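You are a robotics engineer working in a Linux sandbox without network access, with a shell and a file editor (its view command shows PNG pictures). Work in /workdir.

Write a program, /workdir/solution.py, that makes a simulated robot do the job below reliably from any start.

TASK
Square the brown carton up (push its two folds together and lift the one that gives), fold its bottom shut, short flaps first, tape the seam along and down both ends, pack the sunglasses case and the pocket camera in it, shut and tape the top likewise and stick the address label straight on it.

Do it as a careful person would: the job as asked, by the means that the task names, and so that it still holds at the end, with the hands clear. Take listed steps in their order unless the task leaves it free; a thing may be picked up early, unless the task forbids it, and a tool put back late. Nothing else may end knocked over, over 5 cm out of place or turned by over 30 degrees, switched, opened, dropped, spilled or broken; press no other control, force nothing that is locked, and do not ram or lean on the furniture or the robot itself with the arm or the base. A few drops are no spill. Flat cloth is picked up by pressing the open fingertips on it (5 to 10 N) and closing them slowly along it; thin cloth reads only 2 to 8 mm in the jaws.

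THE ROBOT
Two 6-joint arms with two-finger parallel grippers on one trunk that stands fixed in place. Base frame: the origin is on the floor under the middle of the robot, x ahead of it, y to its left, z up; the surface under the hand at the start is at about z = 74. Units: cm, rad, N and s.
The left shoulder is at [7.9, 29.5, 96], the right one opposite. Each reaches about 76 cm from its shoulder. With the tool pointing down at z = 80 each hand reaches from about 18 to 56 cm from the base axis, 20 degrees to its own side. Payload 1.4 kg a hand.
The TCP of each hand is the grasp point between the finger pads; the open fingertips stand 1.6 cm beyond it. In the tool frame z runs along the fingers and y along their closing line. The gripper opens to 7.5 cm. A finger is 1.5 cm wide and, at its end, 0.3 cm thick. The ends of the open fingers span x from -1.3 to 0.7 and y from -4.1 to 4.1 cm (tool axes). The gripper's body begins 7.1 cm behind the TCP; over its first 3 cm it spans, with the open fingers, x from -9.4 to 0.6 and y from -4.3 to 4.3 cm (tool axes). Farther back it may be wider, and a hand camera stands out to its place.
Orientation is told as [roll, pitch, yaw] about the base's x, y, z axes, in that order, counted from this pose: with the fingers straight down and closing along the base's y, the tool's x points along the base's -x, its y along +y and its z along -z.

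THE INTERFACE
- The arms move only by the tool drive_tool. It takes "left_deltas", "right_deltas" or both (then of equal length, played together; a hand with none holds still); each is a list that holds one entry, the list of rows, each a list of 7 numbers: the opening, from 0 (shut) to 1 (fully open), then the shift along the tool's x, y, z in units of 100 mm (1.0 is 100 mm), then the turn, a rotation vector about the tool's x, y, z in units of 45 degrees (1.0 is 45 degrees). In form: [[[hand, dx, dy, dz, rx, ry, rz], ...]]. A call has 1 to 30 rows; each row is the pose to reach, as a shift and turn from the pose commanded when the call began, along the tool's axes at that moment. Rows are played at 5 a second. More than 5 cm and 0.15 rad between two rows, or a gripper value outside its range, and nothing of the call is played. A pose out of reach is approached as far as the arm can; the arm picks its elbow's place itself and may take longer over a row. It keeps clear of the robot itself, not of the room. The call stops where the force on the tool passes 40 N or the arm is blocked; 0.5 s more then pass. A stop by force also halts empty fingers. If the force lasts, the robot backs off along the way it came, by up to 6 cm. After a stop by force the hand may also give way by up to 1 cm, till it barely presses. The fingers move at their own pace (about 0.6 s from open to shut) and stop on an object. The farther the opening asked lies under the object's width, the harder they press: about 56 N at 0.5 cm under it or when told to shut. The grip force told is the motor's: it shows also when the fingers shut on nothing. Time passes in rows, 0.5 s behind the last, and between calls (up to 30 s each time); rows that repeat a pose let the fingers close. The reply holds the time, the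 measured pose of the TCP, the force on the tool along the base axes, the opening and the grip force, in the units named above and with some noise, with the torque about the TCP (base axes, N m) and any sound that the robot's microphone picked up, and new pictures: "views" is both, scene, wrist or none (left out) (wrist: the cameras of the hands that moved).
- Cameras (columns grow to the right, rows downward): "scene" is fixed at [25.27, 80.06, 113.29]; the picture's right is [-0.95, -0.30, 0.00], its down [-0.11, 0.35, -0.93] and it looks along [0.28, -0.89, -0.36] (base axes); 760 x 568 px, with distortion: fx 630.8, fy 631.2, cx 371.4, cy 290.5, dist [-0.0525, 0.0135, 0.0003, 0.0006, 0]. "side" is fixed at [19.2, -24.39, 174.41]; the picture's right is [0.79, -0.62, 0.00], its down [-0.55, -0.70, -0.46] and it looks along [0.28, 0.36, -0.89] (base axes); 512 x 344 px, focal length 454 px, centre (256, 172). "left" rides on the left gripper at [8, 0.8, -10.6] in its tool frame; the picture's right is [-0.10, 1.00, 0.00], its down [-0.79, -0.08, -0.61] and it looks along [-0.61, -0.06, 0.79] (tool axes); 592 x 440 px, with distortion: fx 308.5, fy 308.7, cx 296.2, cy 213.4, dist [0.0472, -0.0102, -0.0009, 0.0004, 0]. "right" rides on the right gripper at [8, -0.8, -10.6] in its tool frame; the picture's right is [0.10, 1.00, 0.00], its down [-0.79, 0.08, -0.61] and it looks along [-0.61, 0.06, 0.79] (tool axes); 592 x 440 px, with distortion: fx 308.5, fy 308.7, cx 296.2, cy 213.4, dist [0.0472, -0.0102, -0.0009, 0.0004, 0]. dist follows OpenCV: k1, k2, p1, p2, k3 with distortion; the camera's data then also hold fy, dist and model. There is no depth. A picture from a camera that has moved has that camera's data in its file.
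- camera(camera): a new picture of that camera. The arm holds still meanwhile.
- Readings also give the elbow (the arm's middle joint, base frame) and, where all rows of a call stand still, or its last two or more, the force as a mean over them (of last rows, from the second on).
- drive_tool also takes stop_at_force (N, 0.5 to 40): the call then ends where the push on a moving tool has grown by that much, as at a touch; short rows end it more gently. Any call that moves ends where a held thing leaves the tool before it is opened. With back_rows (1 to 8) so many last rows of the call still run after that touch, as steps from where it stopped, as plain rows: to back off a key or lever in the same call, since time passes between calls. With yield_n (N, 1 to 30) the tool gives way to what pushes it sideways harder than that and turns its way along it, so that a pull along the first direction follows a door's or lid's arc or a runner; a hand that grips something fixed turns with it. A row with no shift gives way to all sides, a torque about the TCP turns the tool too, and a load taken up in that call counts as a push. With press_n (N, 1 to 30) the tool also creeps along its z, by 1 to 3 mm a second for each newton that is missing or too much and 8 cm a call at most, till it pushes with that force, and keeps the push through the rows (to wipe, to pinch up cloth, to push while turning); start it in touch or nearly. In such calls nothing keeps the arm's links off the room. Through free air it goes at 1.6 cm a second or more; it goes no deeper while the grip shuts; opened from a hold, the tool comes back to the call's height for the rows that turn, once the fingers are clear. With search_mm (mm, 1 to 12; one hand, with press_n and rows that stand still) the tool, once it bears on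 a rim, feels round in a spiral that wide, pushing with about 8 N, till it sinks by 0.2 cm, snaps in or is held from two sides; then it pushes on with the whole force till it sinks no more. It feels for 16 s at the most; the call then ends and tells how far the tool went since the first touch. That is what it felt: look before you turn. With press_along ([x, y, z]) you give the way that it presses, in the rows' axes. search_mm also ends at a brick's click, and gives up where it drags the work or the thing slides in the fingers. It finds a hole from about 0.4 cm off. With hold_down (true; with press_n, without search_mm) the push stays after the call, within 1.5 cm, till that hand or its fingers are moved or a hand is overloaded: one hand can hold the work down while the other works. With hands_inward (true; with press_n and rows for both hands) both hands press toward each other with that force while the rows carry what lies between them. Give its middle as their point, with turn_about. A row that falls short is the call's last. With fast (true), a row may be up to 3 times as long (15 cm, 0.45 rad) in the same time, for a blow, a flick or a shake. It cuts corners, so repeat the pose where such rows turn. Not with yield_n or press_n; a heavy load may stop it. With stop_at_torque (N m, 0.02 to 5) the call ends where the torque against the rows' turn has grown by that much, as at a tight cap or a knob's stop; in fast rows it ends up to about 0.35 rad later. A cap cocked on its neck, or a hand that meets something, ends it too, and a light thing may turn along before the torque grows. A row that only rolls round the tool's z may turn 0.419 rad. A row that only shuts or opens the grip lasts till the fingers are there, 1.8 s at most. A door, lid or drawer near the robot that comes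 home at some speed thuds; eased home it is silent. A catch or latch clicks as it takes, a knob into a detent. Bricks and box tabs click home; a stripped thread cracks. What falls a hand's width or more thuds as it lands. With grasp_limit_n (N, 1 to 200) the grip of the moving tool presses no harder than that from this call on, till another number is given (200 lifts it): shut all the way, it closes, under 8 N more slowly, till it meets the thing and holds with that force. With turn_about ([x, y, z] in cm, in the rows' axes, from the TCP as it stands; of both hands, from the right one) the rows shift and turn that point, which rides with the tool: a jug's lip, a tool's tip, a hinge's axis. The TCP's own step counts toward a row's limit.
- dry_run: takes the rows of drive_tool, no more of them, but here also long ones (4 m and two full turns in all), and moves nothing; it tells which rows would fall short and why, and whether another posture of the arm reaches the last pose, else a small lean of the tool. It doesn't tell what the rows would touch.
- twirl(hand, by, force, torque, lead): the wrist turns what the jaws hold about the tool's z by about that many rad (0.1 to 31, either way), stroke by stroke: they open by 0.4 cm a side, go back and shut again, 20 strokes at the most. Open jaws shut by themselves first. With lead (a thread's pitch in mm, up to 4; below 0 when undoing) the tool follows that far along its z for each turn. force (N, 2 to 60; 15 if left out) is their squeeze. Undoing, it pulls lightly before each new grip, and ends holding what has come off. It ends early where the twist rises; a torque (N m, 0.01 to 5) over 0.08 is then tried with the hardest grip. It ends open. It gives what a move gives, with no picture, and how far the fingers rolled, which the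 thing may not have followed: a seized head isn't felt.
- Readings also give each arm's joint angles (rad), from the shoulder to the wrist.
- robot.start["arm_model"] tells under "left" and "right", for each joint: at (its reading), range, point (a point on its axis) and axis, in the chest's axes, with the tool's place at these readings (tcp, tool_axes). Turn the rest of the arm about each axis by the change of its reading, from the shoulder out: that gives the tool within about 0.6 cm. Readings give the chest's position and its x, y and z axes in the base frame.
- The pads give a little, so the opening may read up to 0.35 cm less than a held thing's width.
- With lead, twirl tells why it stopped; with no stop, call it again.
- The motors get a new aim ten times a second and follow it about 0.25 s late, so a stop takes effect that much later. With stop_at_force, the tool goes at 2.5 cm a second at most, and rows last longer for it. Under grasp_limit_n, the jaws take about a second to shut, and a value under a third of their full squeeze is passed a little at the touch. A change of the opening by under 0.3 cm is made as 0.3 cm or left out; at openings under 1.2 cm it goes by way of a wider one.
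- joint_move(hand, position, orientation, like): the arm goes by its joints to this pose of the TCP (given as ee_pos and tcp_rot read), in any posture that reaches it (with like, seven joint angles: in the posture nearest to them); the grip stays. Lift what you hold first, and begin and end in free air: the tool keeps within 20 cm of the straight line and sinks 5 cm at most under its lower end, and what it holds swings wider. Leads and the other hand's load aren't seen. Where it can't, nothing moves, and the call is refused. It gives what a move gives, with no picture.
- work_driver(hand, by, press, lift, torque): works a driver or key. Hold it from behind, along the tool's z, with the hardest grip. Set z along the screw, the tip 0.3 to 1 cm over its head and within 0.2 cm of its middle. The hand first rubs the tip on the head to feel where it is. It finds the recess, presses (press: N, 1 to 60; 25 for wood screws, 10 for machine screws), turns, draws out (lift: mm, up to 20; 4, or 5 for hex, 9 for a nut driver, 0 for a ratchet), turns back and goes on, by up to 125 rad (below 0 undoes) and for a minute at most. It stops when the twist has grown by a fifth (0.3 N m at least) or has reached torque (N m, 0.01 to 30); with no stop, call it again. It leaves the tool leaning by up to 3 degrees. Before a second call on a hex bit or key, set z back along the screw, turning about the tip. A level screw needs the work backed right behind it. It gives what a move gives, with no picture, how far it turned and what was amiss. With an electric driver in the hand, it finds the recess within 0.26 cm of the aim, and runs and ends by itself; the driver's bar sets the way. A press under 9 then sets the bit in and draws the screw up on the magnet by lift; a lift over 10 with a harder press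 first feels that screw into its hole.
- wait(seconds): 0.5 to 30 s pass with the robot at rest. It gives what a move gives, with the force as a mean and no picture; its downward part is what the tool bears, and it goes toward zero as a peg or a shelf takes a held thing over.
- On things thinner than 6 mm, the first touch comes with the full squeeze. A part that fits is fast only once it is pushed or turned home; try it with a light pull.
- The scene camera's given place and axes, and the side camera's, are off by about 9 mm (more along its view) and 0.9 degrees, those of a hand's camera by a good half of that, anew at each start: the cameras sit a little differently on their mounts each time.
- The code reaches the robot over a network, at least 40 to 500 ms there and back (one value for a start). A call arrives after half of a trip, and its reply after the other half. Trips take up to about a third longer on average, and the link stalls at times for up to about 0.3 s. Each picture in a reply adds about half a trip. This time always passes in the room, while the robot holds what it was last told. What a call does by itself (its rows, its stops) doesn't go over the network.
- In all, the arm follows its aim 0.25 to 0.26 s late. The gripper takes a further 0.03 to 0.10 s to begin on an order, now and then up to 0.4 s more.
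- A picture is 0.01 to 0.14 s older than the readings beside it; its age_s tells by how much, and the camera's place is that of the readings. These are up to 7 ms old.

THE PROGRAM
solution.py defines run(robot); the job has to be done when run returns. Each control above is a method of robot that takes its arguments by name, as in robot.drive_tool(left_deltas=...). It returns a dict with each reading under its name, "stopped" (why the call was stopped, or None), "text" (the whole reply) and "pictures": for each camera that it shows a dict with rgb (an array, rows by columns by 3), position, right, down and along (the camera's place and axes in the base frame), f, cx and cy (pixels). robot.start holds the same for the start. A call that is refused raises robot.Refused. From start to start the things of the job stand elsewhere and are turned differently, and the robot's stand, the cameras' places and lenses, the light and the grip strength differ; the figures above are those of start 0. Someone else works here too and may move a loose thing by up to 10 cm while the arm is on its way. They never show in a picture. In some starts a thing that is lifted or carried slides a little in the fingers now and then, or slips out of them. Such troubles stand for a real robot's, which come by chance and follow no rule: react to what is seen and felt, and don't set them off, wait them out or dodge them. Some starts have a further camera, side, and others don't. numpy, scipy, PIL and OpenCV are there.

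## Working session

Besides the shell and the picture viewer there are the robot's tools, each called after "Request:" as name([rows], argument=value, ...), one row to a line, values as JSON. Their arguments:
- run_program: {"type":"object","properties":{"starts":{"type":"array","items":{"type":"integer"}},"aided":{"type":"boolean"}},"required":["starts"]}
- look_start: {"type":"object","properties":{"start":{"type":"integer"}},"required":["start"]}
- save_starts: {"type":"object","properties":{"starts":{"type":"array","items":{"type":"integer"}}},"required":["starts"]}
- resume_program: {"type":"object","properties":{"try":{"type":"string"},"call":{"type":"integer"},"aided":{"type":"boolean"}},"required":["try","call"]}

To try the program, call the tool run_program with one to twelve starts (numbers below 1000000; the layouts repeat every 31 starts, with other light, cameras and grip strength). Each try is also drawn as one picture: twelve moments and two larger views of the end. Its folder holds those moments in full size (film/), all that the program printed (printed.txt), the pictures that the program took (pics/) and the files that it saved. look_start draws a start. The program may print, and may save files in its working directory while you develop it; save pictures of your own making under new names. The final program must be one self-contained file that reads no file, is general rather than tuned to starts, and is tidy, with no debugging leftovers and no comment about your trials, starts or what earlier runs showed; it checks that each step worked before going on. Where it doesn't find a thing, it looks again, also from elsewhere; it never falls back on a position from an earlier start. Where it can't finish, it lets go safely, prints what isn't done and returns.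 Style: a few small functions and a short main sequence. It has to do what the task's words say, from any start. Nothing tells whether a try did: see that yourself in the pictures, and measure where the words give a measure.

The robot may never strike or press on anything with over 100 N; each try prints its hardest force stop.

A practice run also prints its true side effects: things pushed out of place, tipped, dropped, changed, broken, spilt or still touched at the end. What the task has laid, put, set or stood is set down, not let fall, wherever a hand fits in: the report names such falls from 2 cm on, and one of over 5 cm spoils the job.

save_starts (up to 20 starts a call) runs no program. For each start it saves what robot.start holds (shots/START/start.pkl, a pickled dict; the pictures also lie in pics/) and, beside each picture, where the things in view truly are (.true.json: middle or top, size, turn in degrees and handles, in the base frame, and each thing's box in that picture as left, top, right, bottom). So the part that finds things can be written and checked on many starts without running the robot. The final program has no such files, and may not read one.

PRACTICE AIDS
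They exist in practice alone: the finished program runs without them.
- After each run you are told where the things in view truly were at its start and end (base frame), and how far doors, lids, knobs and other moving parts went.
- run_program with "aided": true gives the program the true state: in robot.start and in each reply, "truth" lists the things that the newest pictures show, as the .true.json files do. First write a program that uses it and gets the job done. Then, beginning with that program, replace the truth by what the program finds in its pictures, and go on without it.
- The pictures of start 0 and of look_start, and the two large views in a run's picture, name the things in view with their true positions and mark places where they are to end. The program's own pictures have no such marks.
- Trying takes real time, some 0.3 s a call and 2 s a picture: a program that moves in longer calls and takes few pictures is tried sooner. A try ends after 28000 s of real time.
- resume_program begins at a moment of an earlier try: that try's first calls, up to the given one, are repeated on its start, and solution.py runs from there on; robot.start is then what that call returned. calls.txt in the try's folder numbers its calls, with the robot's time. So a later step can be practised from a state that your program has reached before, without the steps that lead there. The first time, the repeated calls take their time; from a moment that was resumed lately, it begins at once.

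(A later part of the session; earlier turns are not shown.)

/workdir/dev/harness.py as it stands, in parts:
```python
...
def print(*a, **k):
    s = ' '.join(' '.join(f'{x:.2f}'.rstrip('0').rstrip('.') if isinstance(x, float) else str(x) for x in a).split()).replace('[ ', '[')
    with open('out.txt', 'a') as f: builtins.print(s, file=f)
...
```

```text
truly, at the start (base frame, cm): brown carton middle [51.2, 27.0, 74.2], turned -80.0 degrees; sunglasses case middle [56.6, -16.9, 77.1], turned 104.0 degrees; brown carton inside top [46.8, 26.2, 81.3], turned -80.0 degrees; pocket camera middle [64.6, -14.9, 76.9], turned 104.0 degrees; address label middle [45.2, -19.8, 82.7], turned 104.0 degrees; brown carton front bottom flap middle [42.7, 25.5, 74.2], turned to 0.0 degrees (shut 90.0, open 0.0); brown carton left bottom flap middle [42.5, 28.5, 74.8], turned to 0.0 degrees (shut 90.0, open 0.0); brown carton back bottom flap middle [45.3, 11.7, 75.1], turned to 0.0 degrees (shut 90.0, open 0.0); brown carton right bottom flap middle [46.2, 8.8, 74.4], turned to -0.0 degrees (shut 90.0, open 0.0); brown carton left wall middle [50.7, 30.0, 74.8], turned to 2.0 degrees (shut 90.0, open 0.0); brown carton back wall middle [53.7, 13.3, 75.1], turned to 178.0 degrees (shut 90.0, open 0.0); label feeder middle [42.6, -20.5, 78.9], turned 104.0 degrees; brown carton right wall middle [54.3, 10.3, 74.4], turned to 2.0 degrees (shut 90.0, open 0.0); brown carton left top flap middle [58.8, 31.5, 74.8], turned to 0.0 degrees (shut 90.0, open 0.0); brown carton front top flap middle [59.7, 28.6, 74.2], turned to 0.0 degrees (shut 90.0, open 0.0); brown carton back top flap middle [62.2, 14.8, 75.1], turned to 0.0 degrees (shut 90.0, open 0.0)
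truly, at the end (base frame, cm): brown carton middle [45.2, 9.7, 79.2], turned -129.0 degrees; sunglasses case middle [37.3, 18.1, 76.6], turned 49.0 degrees; brown carton inside top [39.6, 14.2, 74.8], turned -129.0 degrees; pocket camera middle [42.3, 11.1, 76.4], turned -130.0 degrees; address label middle [38.0, 15.9, 84.5], turned 142.0 degrees; brown carton back top flap middle [36.6, 16.2, 84.3], turned to 90.3 degrees (shut 90.0, open 0.0); brown carton right top flap middle [35.3, 9.0, 83.9], turned to 89.9 degrees (shut 90.0, open 0.0); brown carton back wall middle [33.8, 18.5, 79.2], turned to 91.3 degrees (shut 90.0, open 0.0); brown carton front top flap middle [42.4, 11.9, 84.3], turned to 90.2 degrees (shut 90.0, open 0.0); brown carton right wall middle [33.1, 6.2, 79.2], turned to 88.7 degrees (shut 90.0, open 0.0); brown carton left top flap middle [43.7, 19.2, 83.9], turned to 89.9 degrees (shut 90.0, open 0.0); label feeder middle [42.6, -20.5, 78.9], turned 104.0 degrees; brown carton back bottom flap middle [36.6, 16.2, 74.2], turned to 90.0 degrees (shut 90.0, open 0.0); brown carton left wall middle [45.9, 22.0, 79.2], turned to 88.7 degrees (shut 90.0, open 0.0); brown carton front bottom flap middle [42.4, 11.9, 74.2], turned to 90.0 degrees (shut 90.0, open 0.0); brown carton left bottom flap middle [43.7, 19.2, 74.5], turned to 89.7 degrees (shut 90.0, open 0.0)
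truly, parts that move: brown carton front bottom flap turns from 90 (shut) to 0 (open) degrees: 0 at the start, 0 to 90.4 on the way, 90 at the end; brown carton left bottom flap turns from 90 (shut) to 0 (open) degrees: 0 at the start, 0 to 147.4 on the way, 89.7 at the end; brown carton back bottom flap turns from 90 (shut) to 0 (open) degrees: 0 at the start, -6.1 to 90.3 on the way, 90 at the end; brown carton right bottom flap turns from 90 (shut) to 0 (open) degrees: -0 at the start, -0.1 to 148 on the way, 89.7 at the end; brown carton left wall turns from 90 (shut) to 0 (open) degrees: 2 at the start, 2 to 135 on the way, 88.7 at the end; brown carton back wall turns from 90 (shut) to 0 (open) degrees: 178 at the start, 45 to 178 on the way, 91.3 at the end; brown carton right wall turns from 90 (shut) to 0 (open) degrees: 2 at the start, 2 to 135 on the way, 88.7 at the end; brown carton left top flap turns from 90 (shut) to 0 (open) degrees: 0 at the start, 0 to 138.1 on the way, 89.9 at the end

start 87: the program ran to its end; ended at 1847 s after 934 calls; force stops 0; side effects: none; picture: runs/077_start87/film.png
truly, at the start (base frame, cm): brown carton middle [42.3, 9.9, 74.2], turned -91.0 degrees; sunglasses case middle [52.4, -28.2, 77.1], turned 91.0 degrees; brown carton inside top [37.8, 10.0, 81.3], turned -91.0 degrees; pocket camera middle [60.7, -28.0, 76.9], turned 91.0 degrees; address label middle [40.6, -28.5, 82.7], turned 91.0 degrees; brown carton left bottom flap middle [34.1, 13.1, 74.8], turned to 0.0 degrees (shut 90.0, open 0.0); brown carton front bottom flap middle [33.7, 10.1, 74.2], turned to 0.0 degrees (shut 90.0, open 0.0); brown carton left wall middle [42.4, 12.9, 74.8], turned to 2.0 degrees (shut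 90.0, open 0.0); brown carton back bottom flap middle [33.4, -3.9, 75.1], turned to 0.0 degrees (shut 90.0, open 0.0); brown carton back wall middle [42.0, -4.1, 75.1], turned to 178.0 degrees (shut 90.0, open 0.0); brown carton left top flap middle [50.6, 12.7, 74.8], turned to 0.0 degrees (shut 90.0, open 0.0); brown carton right bottom flap middle [33.7, -6.9, 74.4], turned to -0.0 degrees (shut 90.0, open 0.0); brown carton front top flap middle [50.9, 9.7, 74.2], turned to 0.0 degrees (shut 90.0, open 0.0); blue tape gun middle [43.2, 31.9, 78.1], turned -8.0 degrees; brown carton right wall middle [41.9, -7.1, 74.4], turned to 2.0 degrees (shut 90.0, open 0.0); tape gun board middle [43.9, 31.7, 74.6], turned -98.0 degrees
truly, at the end (base frame, cm): brown carton middle [45.1, -0.4, 79.2], turned -127.0 degrees; sunglasses case middle [36.5, 7.2, 76.6], turned 53.0 degrees; brown carton inside top [39.4, 3.9, 74.8], turned -127.0 degrees; pocket camera middle [42.9, 2.7, 76.4], turned 51.0 degrees; address label middle [41.1, 3.1, 84.5], turned 142.0 degrees; brown carton back top flap middle [36.4, 5.9, 84.3], turned to 90.2 degrees (shut 90.0, open 0.0); brown carton right top flap middle [35.2, -1.4, 83.9], turned to 89.9 degrees (shut 90.0, open 0.0); brown carton back wall middle [33.5, 8.1, 79.2], turned to 90.9 degrees (shut 90.0, open 0.0); brown carton left top flap middle [43.3, 9.1, 83.9], turned to 89.9 degrees (shut 90.0, open 0.0); brown carton right wall middle [33.1, -4.3, 79.2], turned to 89.1 degrees (shut 90.0, open 0.0); brown carton front top flap middle [42.2, 1.7, 84.3], turned to 90.3 degrees (shut 90.0, open 0.0); label feeder middle [38.0, -28.6, 78.9], turned 91.0 degrees; brown carton left wall middle [45.5, 11.9, 79.2], turned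 to 89.1 degrees (shut 90.0, open 0.0); brown carton back bottom flap middle [36.4, 5.9, 74.2], turned to 90.0 degrees (shut 90.0, open 0.0); brown carton left bottom flap middle [43.3, 9.1, 74.5], turned to 89.7 degrees (shut 90.0, open 0.0); blue tape gun middle [42.6, 31.9, 78.1], turned -8.0 degrees
truly, parts that move: brown carton left bottom flap turns from 90 (shut) to 0 (open) degrees: 0 at the start, 0 to 147.1 on the way, 89.7 at the end; brown carton front bottom flap turns from 90 (shut) to 0 (open) degrees: 0 at the start, -0.3 to 90.4 on the way, 90 at the end; brown carton left wall turns from 90 (shut) to 0 (open) degrees: 2 at the start, 2 to 135 on the way, 89.1 at the end; brown carton back bottom flap turns from 90 (shut) to 0 (open) degrees: 0 at the start, -24.6 to 90.3 on the way, 90 at the end; brown carton back wall turns from 90 (shut) to 0 (open) degrees: 178 at the start, 45 to 178 on the way, 90.9 at the end; brown carton left top flap turns from 90 (shut) to 0 (open) degrees: 0 at the start, 0 to 138.2 on the way, 89.9 at the end; brown carton right bottom flap turns from 90 (shut) to 0 (open) degrees: -0 at the start, -0.1 to 148.2 on the way, 89.7 at the end; brown carton front top flap turns from 90 (shut) to 0 (open) degrees: 0 at the start, -3.1 to 90.3 on the way, 90.3 at the end

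start 75: the program ran to its end; ended at 1617 s after 975 calls; force stops 0; side effects: none; picture: runs/077_start75/film.png
truly, at the start (base frame, cm): brown carton middle [47.0, 26.7, 74.2], turned -72.0 degrees; sunglasses case middle [47.8, -21.8, 77.1], turned -39.0 degrees; brown carton inside top [42.7, 25.3, 81.3], turned -72.0 degrees; pocket camera middle [42.6, -28.3, 76.9], turned -39.0 degrees; address label middle [55.2, -12.6, 82.7], turned -39.0 degrees; brown carton back bottom flap middle [43.0, 10.8, 75.1], turned to 0.0 degrees (shut 90.0, open 0.0); brown carton front bottom flap middle [38.7, 24.1, 74.2], turned to 0.0 degrees (shut 90.0, open 0.0); brown carton left bottom flap middle [38.2, 27.1, 74.8], turned to 0.0 degrees (shut 90.0, open 0.0); brown carton back wall middle [51.2, 13.4, 75.1], turned to 178.0 degrees (shut 90.0, open 0.0); brown carton left wall middle [46.1, 29.6, 74.8], turned to 2.0 degrees (shut 90.0, open 0.0); brown carton right wall middle [52.1, 10.5, 74.4], turned to 2.0 degrees (shut 90.0, open 0.0); brown carton back top flap middle [59.4, 16.0, 75.1], turned to 0.0 degrees (shut 90.0, open 0.0); brown carton left top flap middle [53.9, 32.0, 74.8], turned to 0.0 degrees (shut 90.0, open 0.0); brown carton front top flap middle [55.2, 29.3, 74.2], turned to 0.0 degrees (shut 90.0, open 0.0); brown carton right top flap middle [60.0, 13.0, 74.4], turned to -0.0 degrees (shut 90.0, open 0.0); lost property board middle [50.6, -18.3, 74.6], turned -39.0 degrees
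truly, at the end (base frame, cm): brown carton middle [42.7, -2.9, 79.2], turned -139.0 degrees; sunglasses case middle [35.9, 5.6, 76.6], turned -136.0 degrees; brown carton inside top [38.0, 2.5, 74.8], turned -139.0 degrees; pocket camera middle [41.3, 0.0, 76.4], turned -139.0 degrees; address label middle [38.8, 0.9, 84.5], turned -50.0 degrees; brown carton back top flap middle [35.5, 5.0, 84.3], turned to 90.2 degrees (shut 90.0, open 0.0); brown carton right top flap middle [32.9, -1.9, 83.9], turned to 89.9 degrees (shut 90.0, open 0.0); brown carton back wall middle [33.1, 7.7, 79.2], turned to 91.2 degrees (shut 90.0, open 0.0); brown carton right wall middle [30.2, -4.3, 79.2], turned to 88.8 degrees (shut 90.0, open 0.0); brown carton left top flap middle [43.0, 6.7, 83.9], turned to 89.9 degrees (shut 90.0, open 0.0); brown carton front top flap middle [40.4, -0.3, 84.3], turned to 90.3 degrees (shut 90.0, open 0.0); brown carton left wall middle [45.6, 9.1, 79.2], turned to 88.8 degrees (shut 90.0, open 0.0); brown carton back bottom flap middle [35.5, 5.0, 74.2], turned to 90.0 degrees (shut 90.0, open 0.0); brown carton left bottom flap middle [43.0, 6.7, 74.5], turned to 89.7 degrees (shut 90.0, open 0.0); brown carton front bottom flap middle [40.4, -0.3, 74.2], turned to 90.0 degrees (shut 90.0, open 0.0); lost property board middle [50.6, -18.3, 74.6], turned -39.0 degrees
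truly, parts that move: brown carton back bottom flap turns from 90 (shut) to 0 (open) degrees: 0 at the start, -6.6 to 90.4 on the way, 90 at the end; brown carton front bottom flap turns from 90 (shut) to 0 (open) degrees: 0 at the start, 0 to 90.3 on the way, 90 at the end; brown carton left bottom flap turns from 90 (shut) to 0 (open) degrees: 0 at the start, 0 to 147.9 on the way, 89.7 at the end; brown carton back wall turns from 90 (shut) to 0 (open) degrees: 178 at the start, 45 to 178 on the way, 91.2 at the end; brown carton left wall turns from 90 (shut) to 0 (open) degrees: 2 at the start, 2 to 135 on the way, 88.8 at the end; brown carton right wall turns from 90 (shut) to 0 (open) degrees: 2 at the start, 2 to 135 on the way, 88.8 at the end; brown carton back top flap turns from 90 (shut) to 0 (open) degrees: 0 at the start, -0.8 to 90.3 on the way, 90.2 at the end; brown carton left top flap turns from 90 (shut) to 0 (open) degrees: 0 at the start, 0 to 138.2 on the way, 89.9 at the end

start 78: the program ran to its end; ended at 1618 s after 861 calls; force stops 0; side effects: none; picture: runs/077_start78/film.png
truly, at the start (base frame, cm): brown carton middle [47.0, 10.2, 74.2], turned -90.0 degrees; sunglasses case middle [36.1, -36.8, 77.1], turned -12.0 degrees; brown carton inside top [42.5, 10.2, 81.3], turned -90.0 degrees; pocket camera middle [34.4, -44.9, 76.9], turned -12.0 degrees; address label middle [38.5, -25.3, 82.7], turned -12.0 degrees; label feeder middle [39.0, -22.7, 78.9], turned -12.0 degrees; brown carton front bottom flap middle [38.4, 10.2, 74.2], turned to 0.0 degrees (shut 90.0, open 0.0); brown carton left bottom flap middle [38.8, 13.2, 74.8], turned to 0.0 degrees (shut 90.0, open 0.0); brown carton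 back bottom flap middle [38.4, -3.8, 75.1], turned to 0.0 degrees (shut 90.0, open 0.0); lost property board middle [37.0, -32.4, 74.6], turned -12.0 degrees; brown carton right bottom flap middle [38.8, -6.8, 74.4], turned to -0.0 degrees (shut 90.0, open 0.0); brown carton left wall middle [47.0, 13.2, 74.8], turned to 2.0 degrees (shut 90.0, open 0.0); brown carton back wall middle [47.0, -3.8, 75.1], turned to 178.0 degrees (shut 90.0, open 0.0); brown carton right wall middle [47.0, -6.8, 74.4], turned to 2.0 degrees (shut 90.0, open 0.0); brown carton left top flap middle [55.2, 13.2, 74.8], turned to 0.0 degrees (shut 90.0, open 0.0); brown carton front top flap middle [55.6, 10.2, 74.2], turned to 0.0 degrees (shut 90.0, open 0.0)
truly, at the end (base frame, cm): brown carton middle [44.4, -4.5, 79.2], turned -130.0 degrees; sunglasses case middle [35.9, 3.2, 76.6], turned -130.0 degrees; brown carton inside top [38.9, 0.2, 74.8], turned -130.0 degrees; pocket camera middle [42.2, -1.5, 76.4], turned -134.0 degrees; address label middle [40.3, -1.4, 84.5], turned -39.0 degrees; brown carton right top flap middle [34.5, -4.9, 83.9], turned to 90.0 degrees (shut 90.0, open 0.0); brown carton back top flap middle [36.0, 2.3, 84.3], turned to 90.2 degrees (shut 90.0, open 0.0); brown carton right wall middle [32.2, -7.7, 79.2], turned to 88.9 degrees (shut 90.0, open 0.0); brown carton back wall middle [33.3, 4.6, 79.2], turned to 91.1 degrees (shut 90.0, open 0.0); brown carton front top flap middle [41.7, -2.2, 84.3], turned to 90.3 degrees (shut 90.0, open 0.0); brown carton left top flap middle [43.1, 5.1, 83.9], turned to 90.0 degrees (shut 90.0, open 0.0); label feeder middle [39.0, -22.7, 78.9], turned -12.0 degrees; brown carton left wall middle [45.4, 7.9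, 79.2], turned to 88.9 degrees (shut 90.0, open 0.0); brown carton back bottom flap middle [36.0, 2.3, 74.2], turned to 90.0 degrees (shut 90.0, open 0.0); lost property board middle [37.0, -32.4, 74.6], turned -12.0 degrees; brown carton left bottom flap middle [43.1, 5.1, 74.5], turned to 89.7 degrees (shut 90.0, open 0.0)
truly, parts that move: brown carton front bottom flap turns from 90 (shut) to 0 (open) degrees: 0 at the start, 0 to 90.4 on the way, 90 at the end; brown carton left bottom flap turns from 90 (shut) to 0 (open) degrees: 0 at the start, 0 to 147.1 on the way, 89.7 at the end; brown carton back bottom flap turns from 90 (shut) to 0 (open) degrees: 0 at the start, -13.9 to 90.3 on the way, 90 at the end; brown carton right bottom flap turns from 90 (shut) to 0 (open) degrees: -0 at the start, -0 to 148.4 on the way, 89.7 at the end; brown carton left wall turns from 90 (shut) to 0 (open) degrees: 2 at the start, 2 to 135 on the way, 88.9 at the end; brown carton back wall turns from 90 (shut) to 0 (open) degrees: 178 at the start, 45 to 178 on the way, 91.1 at the end; brown carton right wall turns from 90 (shut) to 0 (open) degrees: 2 at the start, 2 to 135 on the way, 88.9 at the end; brown carton left top flap turns from 90 (shut) to 0 (open) degrees: 0 at the start, -0.1 to 138.2 on the way, 90 at the end

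start 80: the program ran to its end; ended at 901 s after 538 calls; force stops 0; side effects: none; picture: runs/077_start80/film.png
truly, at the start (base frame, cm): brown carton middle [51.5, 15.4, 74.2], turned -95.0 degrees; sunglasses case middle [45.6, -34.1, 77.1], turned 9.0 degrees; brown carton inside top [47.1, 15.8, 81.3], turned -95.0 degrees; pocket camera middle [46.9, -42.3, 76.9], turned 9.0 degrees; address label middle [43.9, -22.4, 82.7], turned 9.0 degrees; brown carton front bottom flap middle [42.9, 16.2, 74.2], turned to 0.0 degrees (shut 90.0, open 0.0); brown carton back bottom flap middle [41.6, 2.3, 75.1], turned to 0.0 degrees (shut 90.0, open 0.0); brown carton left bottom flap middle [43.6, 19.2, 74.8], turned to 0.0 degrees (shut 90.0, open 0.0); brown carton right bottom flap middle [41.7, -0.8, 74.4], turned to -0.0 degrees (shut 90.0, open 0.0); brown carton left wall middle [51.8, 18.4, 74.8], turned to 2.0 degrees (shut 90.0, open 0.0); brown carton back wall middle [50.2, 1.5, 75.1], turned to 178.0 degrees (shut 90.0, open 0.0); brown carton left top flap middle [60.0, 17.6, 74.8], turned to 0.0 degrees (shut 90.0, open 0.0); brown carton front top flap middle [60.1, 14.6, 74.2], turned to 0.0 degrees (shut 90.0, open 0.0); brown carton back top flap middle [58.8, 0.7, 75.1], turned to 0.0 degrees (shut 90.0, open 0.0); blue tape gun middle [50.2, 36.3, 78.1], turned 4.0 degrees; lost property board middle [45.0, -29.6, 74.6], turned 9.0 degrees
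truly, at the end (base frame, cm): brown carton middle [36.2, 6.7, 86.1], turned -138.0 degrees; sunglasses case middle [45.6, -34.1, 77.1], turned 9.0 degrees; brown carton inside top [41.0, 1.4, 90.6], turned -138.0 degrees; pocket camera middle [46.9, -42.3, 76.9], turned 9.0 degrees; address label middle [43.9, -22.4, 82.7], turned 9.0 degrees; brown carton right bottom flap middle [36.0, -3.4, 90.8], turned to 90.0 degrees (shut 90.0, open 0.0); brown carton front bottom flap middle [38.6, 4.0, 91.2], turned to 90.0 degrees (shut 90.0, open 0.0); brown carton right wall middle [33.3, -5.7, 86.1], turned to 87.7 degrees (shut 90.0, open 0.0); brown carton back bottom flap middle [43.0, -1.7, 91.2], turned to 90.3 degrees (shut 90.0, open 0.0); brown carton left bottom flap middle [45.6, 5.7, 90.8], turned to 90.0 degrees (shut 90.0, open 0.0); brown carton right top flap middle [33.3, -5.6, 77.9], turned to -0.0 degrees (shut 90.0, open 0.0); brown carton back wall middle [45.4, -4.3, 86.1], turned to 92.3 degrees (shut 90.0, open 0.0); brown carton front top flap middle [36.3, 6.6, 77.5], turned to 1.5 degrees (shut 90.0, open 0.0); brown carton left wall middle [48.4, 8.0, 86.1], turned to 87.7 degrees (shut 90.0, open 0.0); label feeder middle [43.5, -19.8, 78.9], turned 9.0 degrees; brown carton back top flap middle [45.4, -4.3, 77.5], turned to 0.5 degrees (shut 90.0, open 0.0)
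truly, parts that move: brown carton front bottom flap turns from 90 (shut) to 0 (open) degrees: 0 at the start, 0 to 90.3 on the way, 90 at the end; brown carton back bottom flap turns from 90 (shut) to 0 (open) degrees: 0 at the start, -5.9 to 90.3 on the way, 90.3 at the end; brown carton left bottom flap turns from 90 (shut) to 0 (open) degrees: 0 at the start, 0 to 147.4 on the way, 90 at the end; brown carton right bottom flap turns from 90 (shut) to 0 (open) degrees: -0 at the start, -0.1 to 148.2 on the way, 90 at the end; brown carton left wall turns from 90 (shut) to 0 (open) degrees: 2 at the start, 2 to 135 on the way, 87.7 at the end; brown carton back wall turns from 90 (shut) to 0 (open) degrees: 178 at the start, 45 to 178 on the way, 92.3 at the end; brown carton left top flap turns from 90 (shut) to 0 (open) degrees: 0 at the start, 0 to 0.6 on the way, 0.5 at the end; brown carton front top flap turns from 90 (shut) to 0 (open) degrees: 0 at the start, -0.7 to 7.1 on the way, 1.5 at the end

start 88: the program ran to its end; ended at 1880 s after 924 calls; force stops 1, the hardest at 40 N; side effects: none; picture: runs/077_start88/film.png
truly, at the start (base frame, cm): brown carton middle [41.0, 21.0, 74.2], turned -94.0 degrees; sunglasses case middle [39.4, -20.2, 77.1], turned -151.0 degrees; brown carton inside top [36.5, 21.3, 81.3], turned -94.0 degrees; pocket camera middle [35.5, -12.9, 76.9], turned -151.0 degrees; address label middle [45.0, -30.6, 82.7], turned -151.0 degrees; brown carton back bottom flap middle [31.4, 7.7, 75.1], turned to 0.0 degrees (shut 90.0, open 0.0); brown carton front bottom flap middle [32.3, 21.6, 74.2], turned to 0.0 degrees (shut 90.0, open 0.0); brown carton back wall middle [40.0, 7.1, 75.1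], turned to 178.0 degrees (shut 90.0, open 0.0); brown carton left bottom flap middle [32.9, 24.6, 74.8], turned to 0.0 degrees (shut 90.0, open 0.0); label feeder middle [46.3, -32.9, 78.9], turned -151.0 degrees; brown carton right wall middle [39.8, 4.0, 74.4], turned to 2.0 degrees (shut 90.0, open 0.0); brown carton left wall middle [41.2, 24.0, 74.8], turned to 2.0 degrees (shut 90.0, open 0.0); brown carton back top flap middle [48.6, 6.5, 75.1], turned to 0.0 degrees (shut 90.0, open 0.0); brown carton right top flap middle [48.0, 3.5, 74.4], turned to -0.0 degrees (shut 90.0, open 0.0); brown carton front top flap middle [49.6, 20.5, 74.2], turned to 0.0 degrees (shut 90.0, open 0.0); brown carton left top flap middle [49.4, 23.5, 74.8], turned to 0.0 degrees (shut 90.0, open 0.0)
truly, at the end (base frame, cm): brown carton middle [43.5, 2.8, 79.2], turned -128.0 degrees; sunglasses case middle [35.1, 10.4, 76.6], turned 50.0 degrees; brown carton inside top [37.9, 7.3, 74.8], turned -128.0 degrees; pocket camera middle [40.7, 5.4, 76.4], turned 52.0 degrees; address label middle [39.1, 5.6, 84.5], turned -37.0 degrees; brown carton back top flap middle [34.8, 9.3, 84.3], turned to 90.3 degrees (shut 90.0, open 0.0); brown carton right top flap middle [33.6, 2.0, 83.9], turned to 90.0 degrees (shut 90.0, open 0.0); brown carton back wall middle [32.0, 11.5, 79.2], turned to 91.4 degrees (shut 90.0, open 0.0); brown carton left top flap middle [41.9, 12.3, 83.9], turned to 90.0 degrees (shut 90.0, open 0.0); brown carton front top flap middle [40.7, 5.0, 84.3], turned to 90.3 degrees (shut 90.0, open 0.0); brown carton right wall middle [31.5, -0.9, 79.2], turned to 88.6 degrees (shut 90.0, open 0.0); brown carton left wall middle [44.0, 15.2, 79.2], turned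 to 88.6 degrees (shut 90.0, open 0.0); brown carton back bottom flap middle [34.8, 9.3, 74.2], turned to 90.0 degrees (shut 90.0, open 0.0); brown carton left bottom flap middle [41.9, 12.3, 74.5], turned to 89.7 degrees (shut 90.0, open 0.0); lost property board middle [41.6, -24.2, 74.6], turned -151.0 degrees; brown carton front bottom flap middle [40.7, 5.0, 74.2], turned to 90.0 degrees (shut 90.0, open 0.0)
truly, parts that move: brown carton back bottom flap turns from 90 (shut) to 0 (open) degrees: 0 at the start, -23.8 to 90.3 on the way, 90 at the end; brown carton front bottom flap turns from 90 (shut) to 0 (open) degrees: 0 at the start, -2.9 to 90.4 on the way, 90 at the end; brown carton back wall turns from 90 (shut) to 0 (open) degrees: 178 at the start, 45 to 178 on the way, 91.4 at the end; brown carton left bottom flap turns from 90 (shut) to 0 (open) degrees: 0 at the start, 0 to 147.8 on the way, 89.7 at the end; brown carton right wall turns from 90 (shut) to 0 (open) degrees: 2 at the start, 2 to 135 on the way, 88.6 at the end; brown carton left wall turns from 90 (shut) to 0 (open) degrees: 2 at the start, 2 to 135 on the way, 88.6 at the end; brown carton back top flap turns from 90 (shut) to 0 (open) degrees: 0 at the start, -1.6 to 90.3 on the way, 90.3 at the end; brown carton right top flap turns from 90 (shut) to 0 (open) degrees: -0 at the start, -0.1 to 138.3 on the way, 90 at the end
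```

```bash
cd /workdir; cp -r src tmp/src_077; dev/o 170 077 'STOP|^[a-z_]*: |Trouble|Error|heard [^sr]|FLAP'
```

```text
# 077_start62
[475] STOP stopped in row 6 (right hand): the held thing left the tool; the commanded pose is now the measured one []
[475] heard thud
pack_case: stopped in row 6 (right hand): the held thing left the tool; the commanded pose is now the measured one
pack_case: the fingers did not get round the case
[561] STOP stopped in row 4 (right hand): the force on the tool passed its limit at 48 N (the readings are from after the stop); the commanded pose is now the measured on
pack_case: stopped in row 4 (right hand): the force on the tool passed its limit at 48 N (the readings are from after the stop); the commanded pose is now the measured on
[582] STOP stopped in row 6 (right hand): the force on the tool passed its limit at 40 N (the readings are from after the stop); the commanded pose is now the measured on
pack_case: stopped in row 6 (right hand): the force on the tool passed its limit at 40 N (the readings are from after the stop); the commanded pose is now the measured on
| <run_path>.Trouble: stopped in row 6 (right hand): the force on the tool passed its limit at 40 N (the readings are from after the stop); the commanded pose is now the 
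# 077_start67
tape_seam: the tape gun has slid in the jaws
# 077_start71
pack_camera: the fingers did not get round the camera
[494] STOP None ["right hand out of reach, approached as far as the arm can: row 2 (row 2: the arm can't take that pose from this posture; short by 1.4 cm and 0.0 rad)"]
# 077_start72
[101] heard thud, thud
[102] heard thud, thud
square_up: the lying carton was not found
square_up: the lying carton was not found
square_up: the lying carton was not found
square_up: the lying carton was not found
| <run_path>.Trouble: the lying carton was not found | raise Trouble(f"the {what} was not found") | File "solution.py", line 855, in find | ^^^^^^^^^^^^^^^^^^^^^^^^^^^^^^
# 077_start73
[99] heard thud, thud
# 077_start75
tape_seam: the roller did not land on the flaps
[522] FLAP 0 [114.7 122.1 114.7 114.1] C[43.9,7.7,79.2]y-55t90 lw=87
tape_seam: the fingertips slid off the flaps
# 077_start78
[115] heard thud
# 077_start80
tape_seam: the roller did not land on the flaps
tape_seam: the roller did not land on the flaps
tape_seam: the roller did not land on the flaps
tape_seam: the roller did not land on the flaps
| <run_path>.Trouble: the roller did not land on the flaps | raise Trouble(complaint) | File "solution.py", line 27, in expect | ~~~~~~^^^^^^^^^^^^^^^^^^^^^^^^^^^^^^^^^^^
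# 077_start84
[45] STOP None ["right hand out of reach, approached as far as the arm can: row 12 (row 12: the arm would meet the robot's body; short by 0.3 cm and 0.017 rad)"]
# 077_start85
[517] STOP None ["right hand out of reach, approached as far as the arm can: row 1 (row 1: the arm can't take that pose from this posture; short by 0.5 cm and 0.0 rad)"]
[530] STOP stopped in row 5 (right hand): the held thing left the tool; the commanded pose is now the measured one []
[542] FLAP 3 [98.2 97.9 105.5] C[44.0,6.6,79.2]y-51t90 ltf=1 lw=89 rtf=-1
[613] FLAP 3 [126.9 144.7 126.9] C[45.3,2.1,79.2]y-90t90 ltf=84 lw=89 rtf=89
# 077_start87
[75] STOP None ["right hand out of reach, approached as far as the arm can: row 1 (row 1: the arm would meet the robot's body; short by 0.5 cm and 0.0 rad)"]
tape_seam: the roller did not land on the flaps
# 077_start88
[75] STOP None ["left hand out of reach, approached as far as the arm can: row 1 (row 1: the arm would meet the robot's body; short by 1.0 cm and 0.0 rad)", "right hand o
[119] STOP stopped in row 3 (left hand): the force on the tool passed its limit at 40 N (the readings are from after the stop); the commanded pose is now the measured one
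square_up: stopped in row 3 (left hand): the force on the tool passed its limit at 40 N (the readings are from after the stop); the commanded pose is now the measured one
tape_seam: the tape gun has slid in the jaws
```

```bash
cd /workdir && dev/r 077_start62 430 590 190 | cut -c1-170 | sed 's/ C\[.*//' ; dev/ti 077_start62 470 476 right 'sunglasses case'; echo; dev/r 077_start85 505 540 170 | sed 's/ C\[.*//'; dev/ti 077_start85 521 533 right 'pocket camera'
```

```text
[431] seen carton [37.6 5.4] -1 [3. 9. -2. 6. -2.] q97 err[0.4 0.6]-0
[431] == stand_up
[431] spot [0. 0. 0.] 35 5.52
[444] seen carton [37.4 4.4] 36 [-1. 1. 5. 5. 2.] q87 err[0.5 0.1]1
[444] == drag_to
[447] seen case [64.4 -14.4] -174 q62 err[0.5 -0.2]0
[450] seen case [64.2 -14.3] -171 q66 err[0.3 -0.2]3
[451] slide case [2.5 6. 0. ] 1 [0.5 0.5 -0.8] [-0.5 -0.5 -0.6] [0.4 0.4 -0.9]
[456] slid [64.2, -14.2, 77.1] R[63.4 -14.5 78.9]e[0.8 0.2 0.1]
[457] slid [64.2, -15.9, 77.1] R[63.4 -16.4 78.9]e[0.3 -0. 0.1]
[458] slid [64.1, -18.2, 77.1] R[63.3 -18.7 78.9]e[-0.1 0.2 0.1]
[459] slid [63.6, -20.6, 77.1] R[62.7 -21.1 78.9]e[-0.1 0.4 0.1]
[465] seen case [63.3 -20.7] -176 q75 err[0. -0.2]-2
[466] grip case 1.51 [-0.1 -1.5 -0.1] [-0.3 -0.2 -0.9]
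[469] seen case [63.2 -20.6] -174 q82 err[-0.1 -0.1]-0
[472] gripped [63.6, -20.6, 77.1] R[63.2 -19.2 77.2]e[-0.1 0. -0.1]w5.66
[475] STOP stopped in row 6 (right hand): the held thing left the tool; the commanded pose is now the measured one []
[475] heard thud
pack_case: stopped in row 6 (right hand): the held thing left the tool; the commanded pose is now the measured one
[477] TROUBLE R[53.8 -5.3 97.5]e[0. -0. 0.]
[487] seen carton [37.4 4.4] 36 [-1. -1. 5. 5. 2.] q90 err[0.5 0.1]1
[490] seen case [57.2 -2.8] -168 q82 err[0.9 0. ]6
[491] slide case [-0. 3. 0.] -0.28 [0.4 0.1 -0.9] [-0.9 -0.2 -0.4] [0.5 0.1 -0.9]
[495] slid [57.0, -2.8, 76.7] R[57.2 -2.8 78.5]e[-0.1 0. -0.7]
[496] slid [57.5, -3.7, 76.7] R[57.7 -4.5 78.6]e[-0.2 0.3 -0.8]
[497] slid [58.2, -4.6, 76.9] R[58.6 -6.2 78.8]e[-0.8 0.5 -1. ]
[503] seen case [58.5 -4.1] -164 q68 err[1.2 0.1]10
[504] slide case [2.5 -3. 0. ] -0.02 [0.2 0. -1. ] [-0.2 1. -0. ] [0.2 0. -1. ]
[509] slid [58.0, -3.6, 76.7] R[58. -4.1 78.4]e[0.5 0. -0.6]
[510] slid [57.3, -2.0, 76.6] R[56.9 -2.2 78.2]e[-0. -0.8 -0.4]
[511] slid [55.8, -1.0, 76.6] R[55.7 -1.1 78.2]e[-0.4 -0.7 -0.4]
[517] seen case [59. -0.2] -151 q88 err[0.9 0.1]6
[518] slide case [2.5 -0. 0. ] 0.27 [0.3 0.1 -0.9] [-0.2 1. -0. ] [0.3 0.1 -1. ]
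[522] slid [60.2, 0.0, 76.6] R[58.5 -0.5 78. ]e[0.5 0.3 -0.2]
[523] slid [57.1, -1.1, 77.3] R[54.8 -2.3 76.6]e[2. 0.9 1.2]
[529] seen case [58.8 -0.4] -154 q58 err[1.6 0.4]4
[532] seen case [58.6 -0.5] -154 q63 err[1.4 0.2]4
[533] grip case -10.16 [-0.1 0. -0.1] [-0.3 0.1 -1. ]
[536] seen case [58.3 -3. ] -156 q45 err[1.1 -2.2]2
pack_case: the fingers did not get round the case
[540] TROUBLE R[58.8 -0.4 77.8]e[-0.1 -0.1 -2. ]
[550] seen carton [37.4 4.4] 36 [-2. 1. 4. 5. -2.] q81 err[0.4 0.2]1
[553] seen case [58.8 -0.5] -154 q68 err[1.5 0.3]5
[554] slide case [2.5 3. 0. ] 0.16 [0.3 0.1 -0.9] [-0.2 1. -0. ] [0.2 0. -1. ]
[560] slid [58.3, -0.4, 77.7] R[60.3 0.2 79.1]e[-1.4 -0.7 -1.3]
[561] STOP stopped in row 4 (right hand): the force on the tool passed its limit at 48 N (the readings are from after the stop); the commanded pose is now the measured on
pack_case: stopped in row 4 (right hand): the force on the tool passed its limit at 48 N (the readings are from after the stop); the commanded pose is now the measured on
[561] TROUBLE R[59.3 -1. 77.1]e[0. 0. 0.]
[571] seen carton [37.3 4.5] 36 [-1. 1. 4. 4. -1.] q83 err[0.4 0.2]1
[574] seen case [56.6 -0.6] -156 q77 err[0.8 0. ]4
[575] slide case [0. -3. 0.] -0.25 [0.3 0.3 -0.9] [-0.6 -0.6 -0.4] [0.3 0.3 -0.9]
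[581] slid [58.2, -0.5, 76.6] R[56.1 -0.9 78.2]e[0.5 0.3 -0.4]
[582] STOP stopped in row 6 (right hand): the force on the tool passed its limit at 40 N (the readings are from after the stop); the commanded pose is now the measured on
pack_case: stopped in row 6 (right hand): the force on the tool passed its limit at 40 N (the readings are from after the stop); the commanded pose is now the measured on
[582] TROUBLE R[55. 1.6 77.8]e[0. 0. 0.]w0.38
| <run_path>.Trouble: stopped in row 6 (right hand): the force on the tool passed its limit at 40 N (the readings are from after the stop); the commanded pose is now the 
470 t839 [ 63.  -19.3  82.4]F[0 0 0]w7.50 [63.6,-20.6,77.1]y96t0  
471 t840 [ 63.  -19.4  79.1]F[0 0 1]w7.50 [63.6,-20.6,77.1]y96t0  
472 t842 [ 63.  -19.4  79. ]F[-2  0  2]w5.66 [63.6,-20.6,77.1]y95t0  
473 t844 [ 63.  -19.4  79. ]F[-1  0  1]w5.66 [63.6,-20.6,77.1]y95t0  
474 t846 [ 62.2 -19.5  98. ]F[2 0 0]w5.47 [63.2,-20.7,96.0]y94t17  
475 t849 [53.4 -5.7 99.3]F[2 1 1]w0.76 [64.8,-2.9,76.8]y85t173 thud stopped in row 6 (right hand): the held thing left the tool; the comma
476 t850 [53.3 -5.6 99.3]F[0 0 0]w0.00 [63.8,-2.8,76.8]y86t173  

[510] seen camera [63.3 -14.6] -165 q67 err[0.2 -0.5]0
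[511] grip camera 0.86 [-0.1 2.1 -0.5] [-0.3 -0.1 -1. ]
[514] seen camera [63.5 -14.5] -164 q57 err[0.4 -0.4]1
[517] STOP None ["right hand out of reach, approached as far as the arm can: row 1 (row 1: the arm can't take that pose from this posture; short by 0.5 cm and 0.0 rad)"]
[519] gripped [62.7, -14.1, 76.9] R[64. -16.6 76.4]e[0.1 0.1 0.1]w5.93
[526] over R[38. 3.4 98.5]e[-0. -0. -0.4]w5.93
[527] down [38.9, 1.8, 88.1] R[38. 3.7 88.3]e[-0. -0.3 -0.2]w5.93
[528] down [39.1, 1.9, 82.7] R[38.2 3.9 82.9]e[-0. -0.4 -0.1]w5.93
[529] down [40.9, 3.3, 80.0] R[40.1 5.3 80.2]e[0.2 -0.2 -0.1]w5.93
[530] STOP stopped in row 5 (right hand): the held thing left the tool; the commanded pose is now the measured one []
[534] released [41.9, 4.1, 76.4] R[40.6 6. 77. ]e[-0.1 -0.3 -0.3]
[539] == pack_camera
521 t885 [ 61.9 -17.1  96.6]F[-1 -1 -2]w5.93 [61.7,-14.4,96.0]y105t16  
522 t890 [37.3  2.3 98.2]F[ 2  1 -1]w5.93 [38.7,1.0,96.6]y-51t32  
523 t892 [37.3  2.3 98.2]F[ 0  1 -2]w5.93 [38.7,1.0,96.6]y-51t32  
524 t893 [37.3  2.5 99.4]F[ 0 -1 -3]w5.93 [38.6,1.3,97.8]y-51t32  
525 t894 [ 37.5   2.7 100. ]F[-2  0 -3]w5.93 [38.8,1.5,98.3]y-51t33  
526 t895 [37.5  2.8 99.9]F[ 0  0 -1]w5.93 [38.9,1.5,98.3]y-51t33  
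527 t898 [37.6  3.1 89.8]F[ 1  0 -1]w5.93 [38.9,1.8,88.1]y-52t29  
528 t900 [37.8  3.3 84.4]F[-1  0 -2]w5.93 [39.1,1.9,82.7]y-52t29  
529 t902 [39.5  4.5 81.6]F[ 1  0 -1]w5.93 [40.9,3.3,80.0]y-50t36  
530 t904 [40.   4.9 78. ]F[0 0 1]w5.40 [41.6,3.9,76.4]y-54t0  stopped in row 5 (right hand): the held thing left the tool; the comma
531 t905 [40.   4.9 78.2]F[-4 -1  2]w4.64 [41.9,4.1,76.4]y-54t0  
532 t906 [39.9  5.  78.2]F[-1 -1  1]w4.29 [42.0,4.2,76.4]y-55t0  
533 t907 [39.8  5.  78.2]F[0 0 0]w4.29 [42.0,4.2,76.4]y-55t0  
```

```bash
cd /workdir && grep -n -A12 'def case_parts\|def item_parts\|^MODELS' src/b2_models.py | head -50; dev/o 150 07 'gripped \[|grip (case|camera)|held thing' | sed 's/ C\[.*//' | grep -v '^pack' | awk '{printf "%s ", $0} /gripped|^#|STOP/{print ""}' | cut -c1-190
```

```text
54:def case_parts(case):
55-    return [rounded("red", case, SIZES["case"], 0.6)]
56-
57-
58-def camera_parts(camera):
59-    """The pocket camera's body, lens ring and flash."""
60-    return [block("dark", camera, (-2.7, 2.7), (-4.7, 4.7), (-1.7, 0.7)), disc("white", camera.moved(0, -1.3), 2.0, (1.6,)),
61-            block("white", camera, (0.6, 1.6), (2.05, 3.75), (0.8,))]
62-
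63-
64-def label_parts(label, start=-LABEL_LENGTH / 2):
65-    return [block("white", label, (start, LABEL_LENGTH / 2), (-LABEL_WIDTH / 2, LABEL_WIDTH / 2), (0,))]
66-
--
72:MODELS = {"tape gun": gun_parts, "case": case_parts, "camera": camera_parts, "label": feeder_parts}
73-
74-
75-def on_tray(tray):
76-    """Where to begin looking for the case, the pocket camera and the label."""
77-    return {"case": tray.moved(-4.5, 0, 2.5), "camera": tray.moved(-12.8, 0, 2.3), "label": tray.moved(7.3, 0, 8.1)}
78-
79-
80-def tray_parts(tray):
81-    things = on_tray(tray)
82-    return [block("green", tray, (-15.8, 15.8), (-7.8, 7.8), (TRAY[2],))] + case_parts(things["case"]) + feeder_parts(things["label"])
# 070_start31 
# 070_start35 
# 070_start36 
# 070_start39 
# 070_start41 
# 070_start45 
# 070_start49 
# 070_start50 
# 070_start53 
# 070_start54 
# 070_start56 
# 070_start59 
# 071_start56 
# 072_start56 
# 073_start31 
# 073_start39 
# 073_start53 
[453] gripped [41.9, -22.8, 77.1] R[41.8 -23.3 76.5]e[0.2 0.1 0.2]w5.17 
[481] gripped [49.8, -19.3, 76.9] R[49.8 -20. 75.9]e[-0.3 0. 0.2]w5.58 
# 073_start56 
[457] gripped [52.7, -28.2, 77.1] R[51.7 -28.8 76.7]e[-0.1 -0. 0. ]w5.17 
[485] gripped [60.8, -28.0, 76.9] R[59.9 -28.7 76.3]e[-0.1 -0.1 -0. ]w5.78 
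# 074_start31 
# 074_start39 
[460] gripped [49.9, -12.2, 77.1] R[50.9 -12.1 76.4]e[0. -0. 0.3]w5.17 
[487] gripped [41.8, -12.4, 76.9] R[42.7 -12.2 76.1]e[-0. -0.1 0. ]w5.59 
# 074_start40 
[502] gripped [58.5, -26.9, 77.1] R[58.1 -26.6 76.8]e[0.1 -0.1 -0.1]w5.2 
[550] gripped [58.7, -24.2, 76.9] R[58.2 -24.1 75.5]e[-0. -0.1 0.6]w5.59 
# 074_start41 
[482] gripped [56.9, -15.2, 77.1] R[56. -16.3 76.5]e[0.2 0.3 0.2]w5.18 
[515] gripped [57.1, -13.4, 77.1] R[56.7 -14.3 77.1]e[-0.3 -0.4 -0.3]w5.4 
[547] gripped [57.1, -11.9, 77.3] R[56.7 -12.7 77.5]e[-0.4 -0.4 -0.5]w5.51 
[585] gripped [59.0, -11.4, 77.1] R[58.5 -12.2 76.9]e[0. 0.1 0.3]w5.97 
# 074_start53 
[462] gripped [42.0, -22.8, 77.1] R[41.9 -23.3 76.6]e[0. 0. 0.1]w5.17 
[489] gripped [49.9, -19.3, 76.9] R[49.8 -20. 76.2]e[-0.3 -0.1 -0.1]w5.58 
# 074_start54 
# 074_start55 
[461] gripped [49.8, -22.1, 77.1] R[48.8 -22.8 76.7]e[-0.1 0. 0. ]w5.18 
[506] gripped [51.9, -22.5, 76.9] R[50.9 -23.2 76.2]e[0.1 -0. -0.1]w5.58 
# 074_start56 
[497] gripped [52.6, -28.2, 77.1] R[51.5 -29.1 76.6]e[-0. 0.2 0.1]w5.17 
[499] STOP stopped in row 6 (right hand): the held thing left the tool; the commanded pose is now the measured one [] 
[518] gripped [53.2, -28.6, 77.1] R[52.1 -29.2 77. ]e[-0.2 0.1 -0.3]w5.19 
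[546] gripped [60.6, -28.0, 76.9] R[59.8 -28.8 76.3]e[-0. -0. -0.1]w5.76 
# 075_start31 
[85] grip case 0.14 [-0.1 -1.5 -0.1] [-0.3 -0.2 -0.9] [93] gripped [65.3, -19.0, 77.3] R[65.2 -17.7 77.2]e[-0.2 -0. -0.1]w5.54 
[142] grip camera -10.52 [-0.1 -1. -0.5] [-0.3 -0.2 -0.9] [149] gripped [66.5, -17.7, 76.9] R[66.6 -16.6 76.7]e[-0.2 -0.3 -0.3]w5.82 
# 075_start40 
[71] grip case 1.89 [-0. -1.4 -0.4] [-0. -0.2 -1. ] [78] gripped [58.1, -26.9, 77.1] R[57.9 -25. 76.5]e[0. -0. 0.2]w5.2 
[92] grip camera 0.37 [-0.1 -1. -0.5] [-0.3 -0.2 -0.9] [98] gripped [66.6, -28.0, 77.0] R[66.3 -26.8 77.2]e[-0. 0.1 -0.7]w5.77 
# 075_start41 
[74] grip case 0.99 [0. -3.1 -0.4] [0. 0.1 -1. ] [82] gripped [57.0, -15.1, 77.2] R[52.7 -16.2 76.1]e[0.2 0. 0.6]w5.16 
[107] grip camera 1.07 [-0. -2.1 -0.8] [0. 0.1 -1. ] [115] gripped [52.7, -6.9, 76.9] R[49.8 -7.6 76.4]e[-0. -0.1 -0.3]w5.56 
# 075_start42 
[71] grip case 1.69 [0. -1.4 -0.4] [0. 0.1 -1. ] [79] gripped [55.7, -19.3, 77.1] R[53.3 -20.2 76.6]e[0.2 -0.1 0.1]w5.18 
[90] grip camera 0.74 [-0.1 -2.1 -0.5] [-0.3 0.1 -1. ] [98] gripped [56.1, -10.8, 76.9] R[53.6 -11.6 76.8]e[-0.1 0.1 -0.3]w5.94 
# 075_start54 
[74] grip case 1.14 [-0. -1.4 -0.2] [-0.1 -0.1 -1. ] [80] gripped [56.5, -16.9, 77.1] R[56.7 -15.8 77.1]e[-0.1 0. -0.2]w5.36 
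[110] grip camera 1.92 [0. -1. -0.8] [-0. -0.2 -1. ] [133] grip camera 1.73 [0. -1. -0.8] [-0. -0.2 -1. ] [159] grip camera 1.66 [0. -1. -0.8] [-0. -0.2 -1. ] [185] grip camera 1.75 [-0. -1.
[71] grip case 2.01 [-0. -1.4 -0.4] [-0. -0.2 -1. ] [79] gripped [49.5, -22.3, 77.1] R[47.7 -21.5 76.8]e[-0.1 0. -0.1]w5.18 
[90] grip camera 1.15 [-0. 1. -0.8] [-0. 0.2 -1. ] [96] gripped [56.9, -18.6, 76.9] R[56.4 -20.2 76. ]e[-0. -0. 0.1]w5.58 
# 076_start31 
[122] grip camera 0.38 [-0.1 -1. -0.5] [-0.3 -0.2 -0.9] [145] grip camera 0.59 [-0.1 -1. -0.5] [-0.3 -0.2 -0.9] [164] grip camera 0.46 [-0.1 -1. -0.5] [-0.3 -0.2 -0.9] [184] grip camera 0.6 
[466] grip case 1.51 [-0.1 -1.5 -0.1] [-0.3 -0.2 -0.9] [472] gripped [63.6, -20.6, 77.1] R[63.2 -19.2 77.2]e[-0.1 0. -0.1]w5.66 
[475] STOP stopped in row 6 (right hand): the held thing left the tool; the commanded pose is now the measured one [] 
[533] grip case -10.16 [-0.1 0. -0.1] [-0.3 0.1 -1. ] # 077_start67 
[498] grip case 1.6 [-0. -1.4 -0.4] [-0. -0.2 -1. ] [505] gripped [48.8, -18.2, 77.1] R[48. -17.2 76.6]e[0.2 -0.1 0.1]w5.18 
[537] grip camera 1.05 [-0. -1. -0.6] [-0.1 -0.2 -1. ] [543] gripped [56.9, -15.8, 76.9] R[56.4 -15.3 76.2]e[-0. -0.1 0.1]w5.78 
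# 077_start71 
[447] grip case 1.32 [-0. -1.4 -0.4] [-0. -0.2 -1. ] [453] gripped [58.3, -26.9, 77.1] R[57.9 -25.1 76.7]e[-0.2 -0.1 -0. ]w5.18 
[486] grip camera 0.86 [-0.1 -0.1 -0.5] [-0.3 -0.2 -0.9] [520] grip camera 1.81 [-0. -1. -0.6] [-0.1 -0.2 -1. ] [527] gripped [61.6, -25.2, 76.9] R[61.3 -23.9 76.2]e[-0. 0. 0.]w5.78 
# 077_start72 
# 077_start73 
[475] grip case 1.74 [-0. -1.4 -0.4] [0. 0.1 -1. ] [481] gripped [55.6, -19.3, 77.1] R[53.5 -20.4 76.4]e[0.1 0.1 0.3]w5.18 
[514] grip camera 1.06 [-0.1 -2.1 -0.5] [-0.3 0.1 -1. ] [520] gripped [56.1, -10.9, 76.9] R[53.6 -11.7 76.6]e[-0. -0. -0.1]w5.95 
# 077_start75 
[526] grip case 1.76 [-0. 1.4 -0.4] [-0. 0.2 -1. ] [533] gripped [47.8, -21.8, 77.1] R[45.4 -22.2 76.7]e[0.1 -0.1 0. ]w5.18 
[565] grip camera 2.58 [0. 1. -0.8] [-0. 0.2 -1. ] [572] gripped [42.6, -28.3, 76.9] R[40.4 -28.6 76. ]e[0.1 -0.1 0.1]w5.64 
# 077_start78 
[464] grip case 1.72 [-0. 1.4 -0.4] [-0. 0.2 -1. ] [471] gripped [36.1, -36.7, 77.1] R[34.2 -36.6 76.7]e[-0. -0.1 0. ]w5.17 
[504] grip camera 2.58 [0. 1. -0.8] [-0. 0.2 -1. ] [511] gripped [34.4, -44.9, 76.9] R[32.9 -44.9 76.1]e[-0. -0. 0.]w5.59 
# 077_start80 
# 077_start84 
[465] grip case 1.64 [-0. -1.4 -0.4] [-0. -0.2 -1. ] [472] gripped [42.1, -22.8, 77.1] R[41.4 -21.9 76.6]e[-0.1 -0. 0.1]w5.17 
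[505] grip camera 2.58 [-0. -1. -0.8] [-0. -0.2 -1. ] [512] gripped [49.5, -19.5, 76.9] R[49. -19.1 76. ]e[0.1 -0.1 0.1]w5.59 
# 077_start85 
[457] grip case 1.23 [-0. -0. -0.2] [-0.1 -0.2 -1. ] [464] gripped [56.8, -16.8, 77.1] R[57.4 -17.1 77.1]e[-0.2 -0.1 -0.2]w5.4 
[511] grip camera 0.86 [-0.1 2.1 -0.5] [-0.3 -0.1 -1. ] [519] gripped [62.7, -14.1, 76.9] R[64. -16.6 76.4]e[0.1 0.1 0.1]w5.93 
[530] STOP stopped in row 5 (right hand): the held thing left the tool; the commanded pose is now the measured one [] 
# 077_start87 
[511] grip case 1.63 [-0. -1.4 -0.4] [-0. -0.2 -1. ] [519] gripped [52.5, -28.2, 77.1] R[51.6 -27.3 76.9]e[-0.1 0. -0.2]w5.17 
[552] grip camera 1.81 [-0. -1. -0.6] [-0.1 -0.2 -1. ] [558] gripped [60.6, -28.0, 76.9] R[59.9 -27.7 76.1]e[0.1 -0. 0.2]w5.8 
# 077_start88 
[477] grip case 1.76 [-0. -1.4 -0.4] [-0. -0.2 -1. ] [485] gripped [39.5, -20.3, 77.1] R[38.6 -21.3 77. ]e[-0.2 -0.1 -0.3]w5.16 
[517] grip camera 1.24 [-0. -2.1 -0.8] [-0. -0.2 -1. ] [525] gripped [35.5, -13.0, 76.9] R[34. -14.3 76.4]e[-0.2 -0.1 -0.3]w5.58 
```

```bash
cd /workdir && dev/sv 1 077_start62:469 077_start62:490 && python3 -c "
from PIL import Image; print(Image.open('tmp/m.png').size)"
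```

```text
(1776, 340)
```

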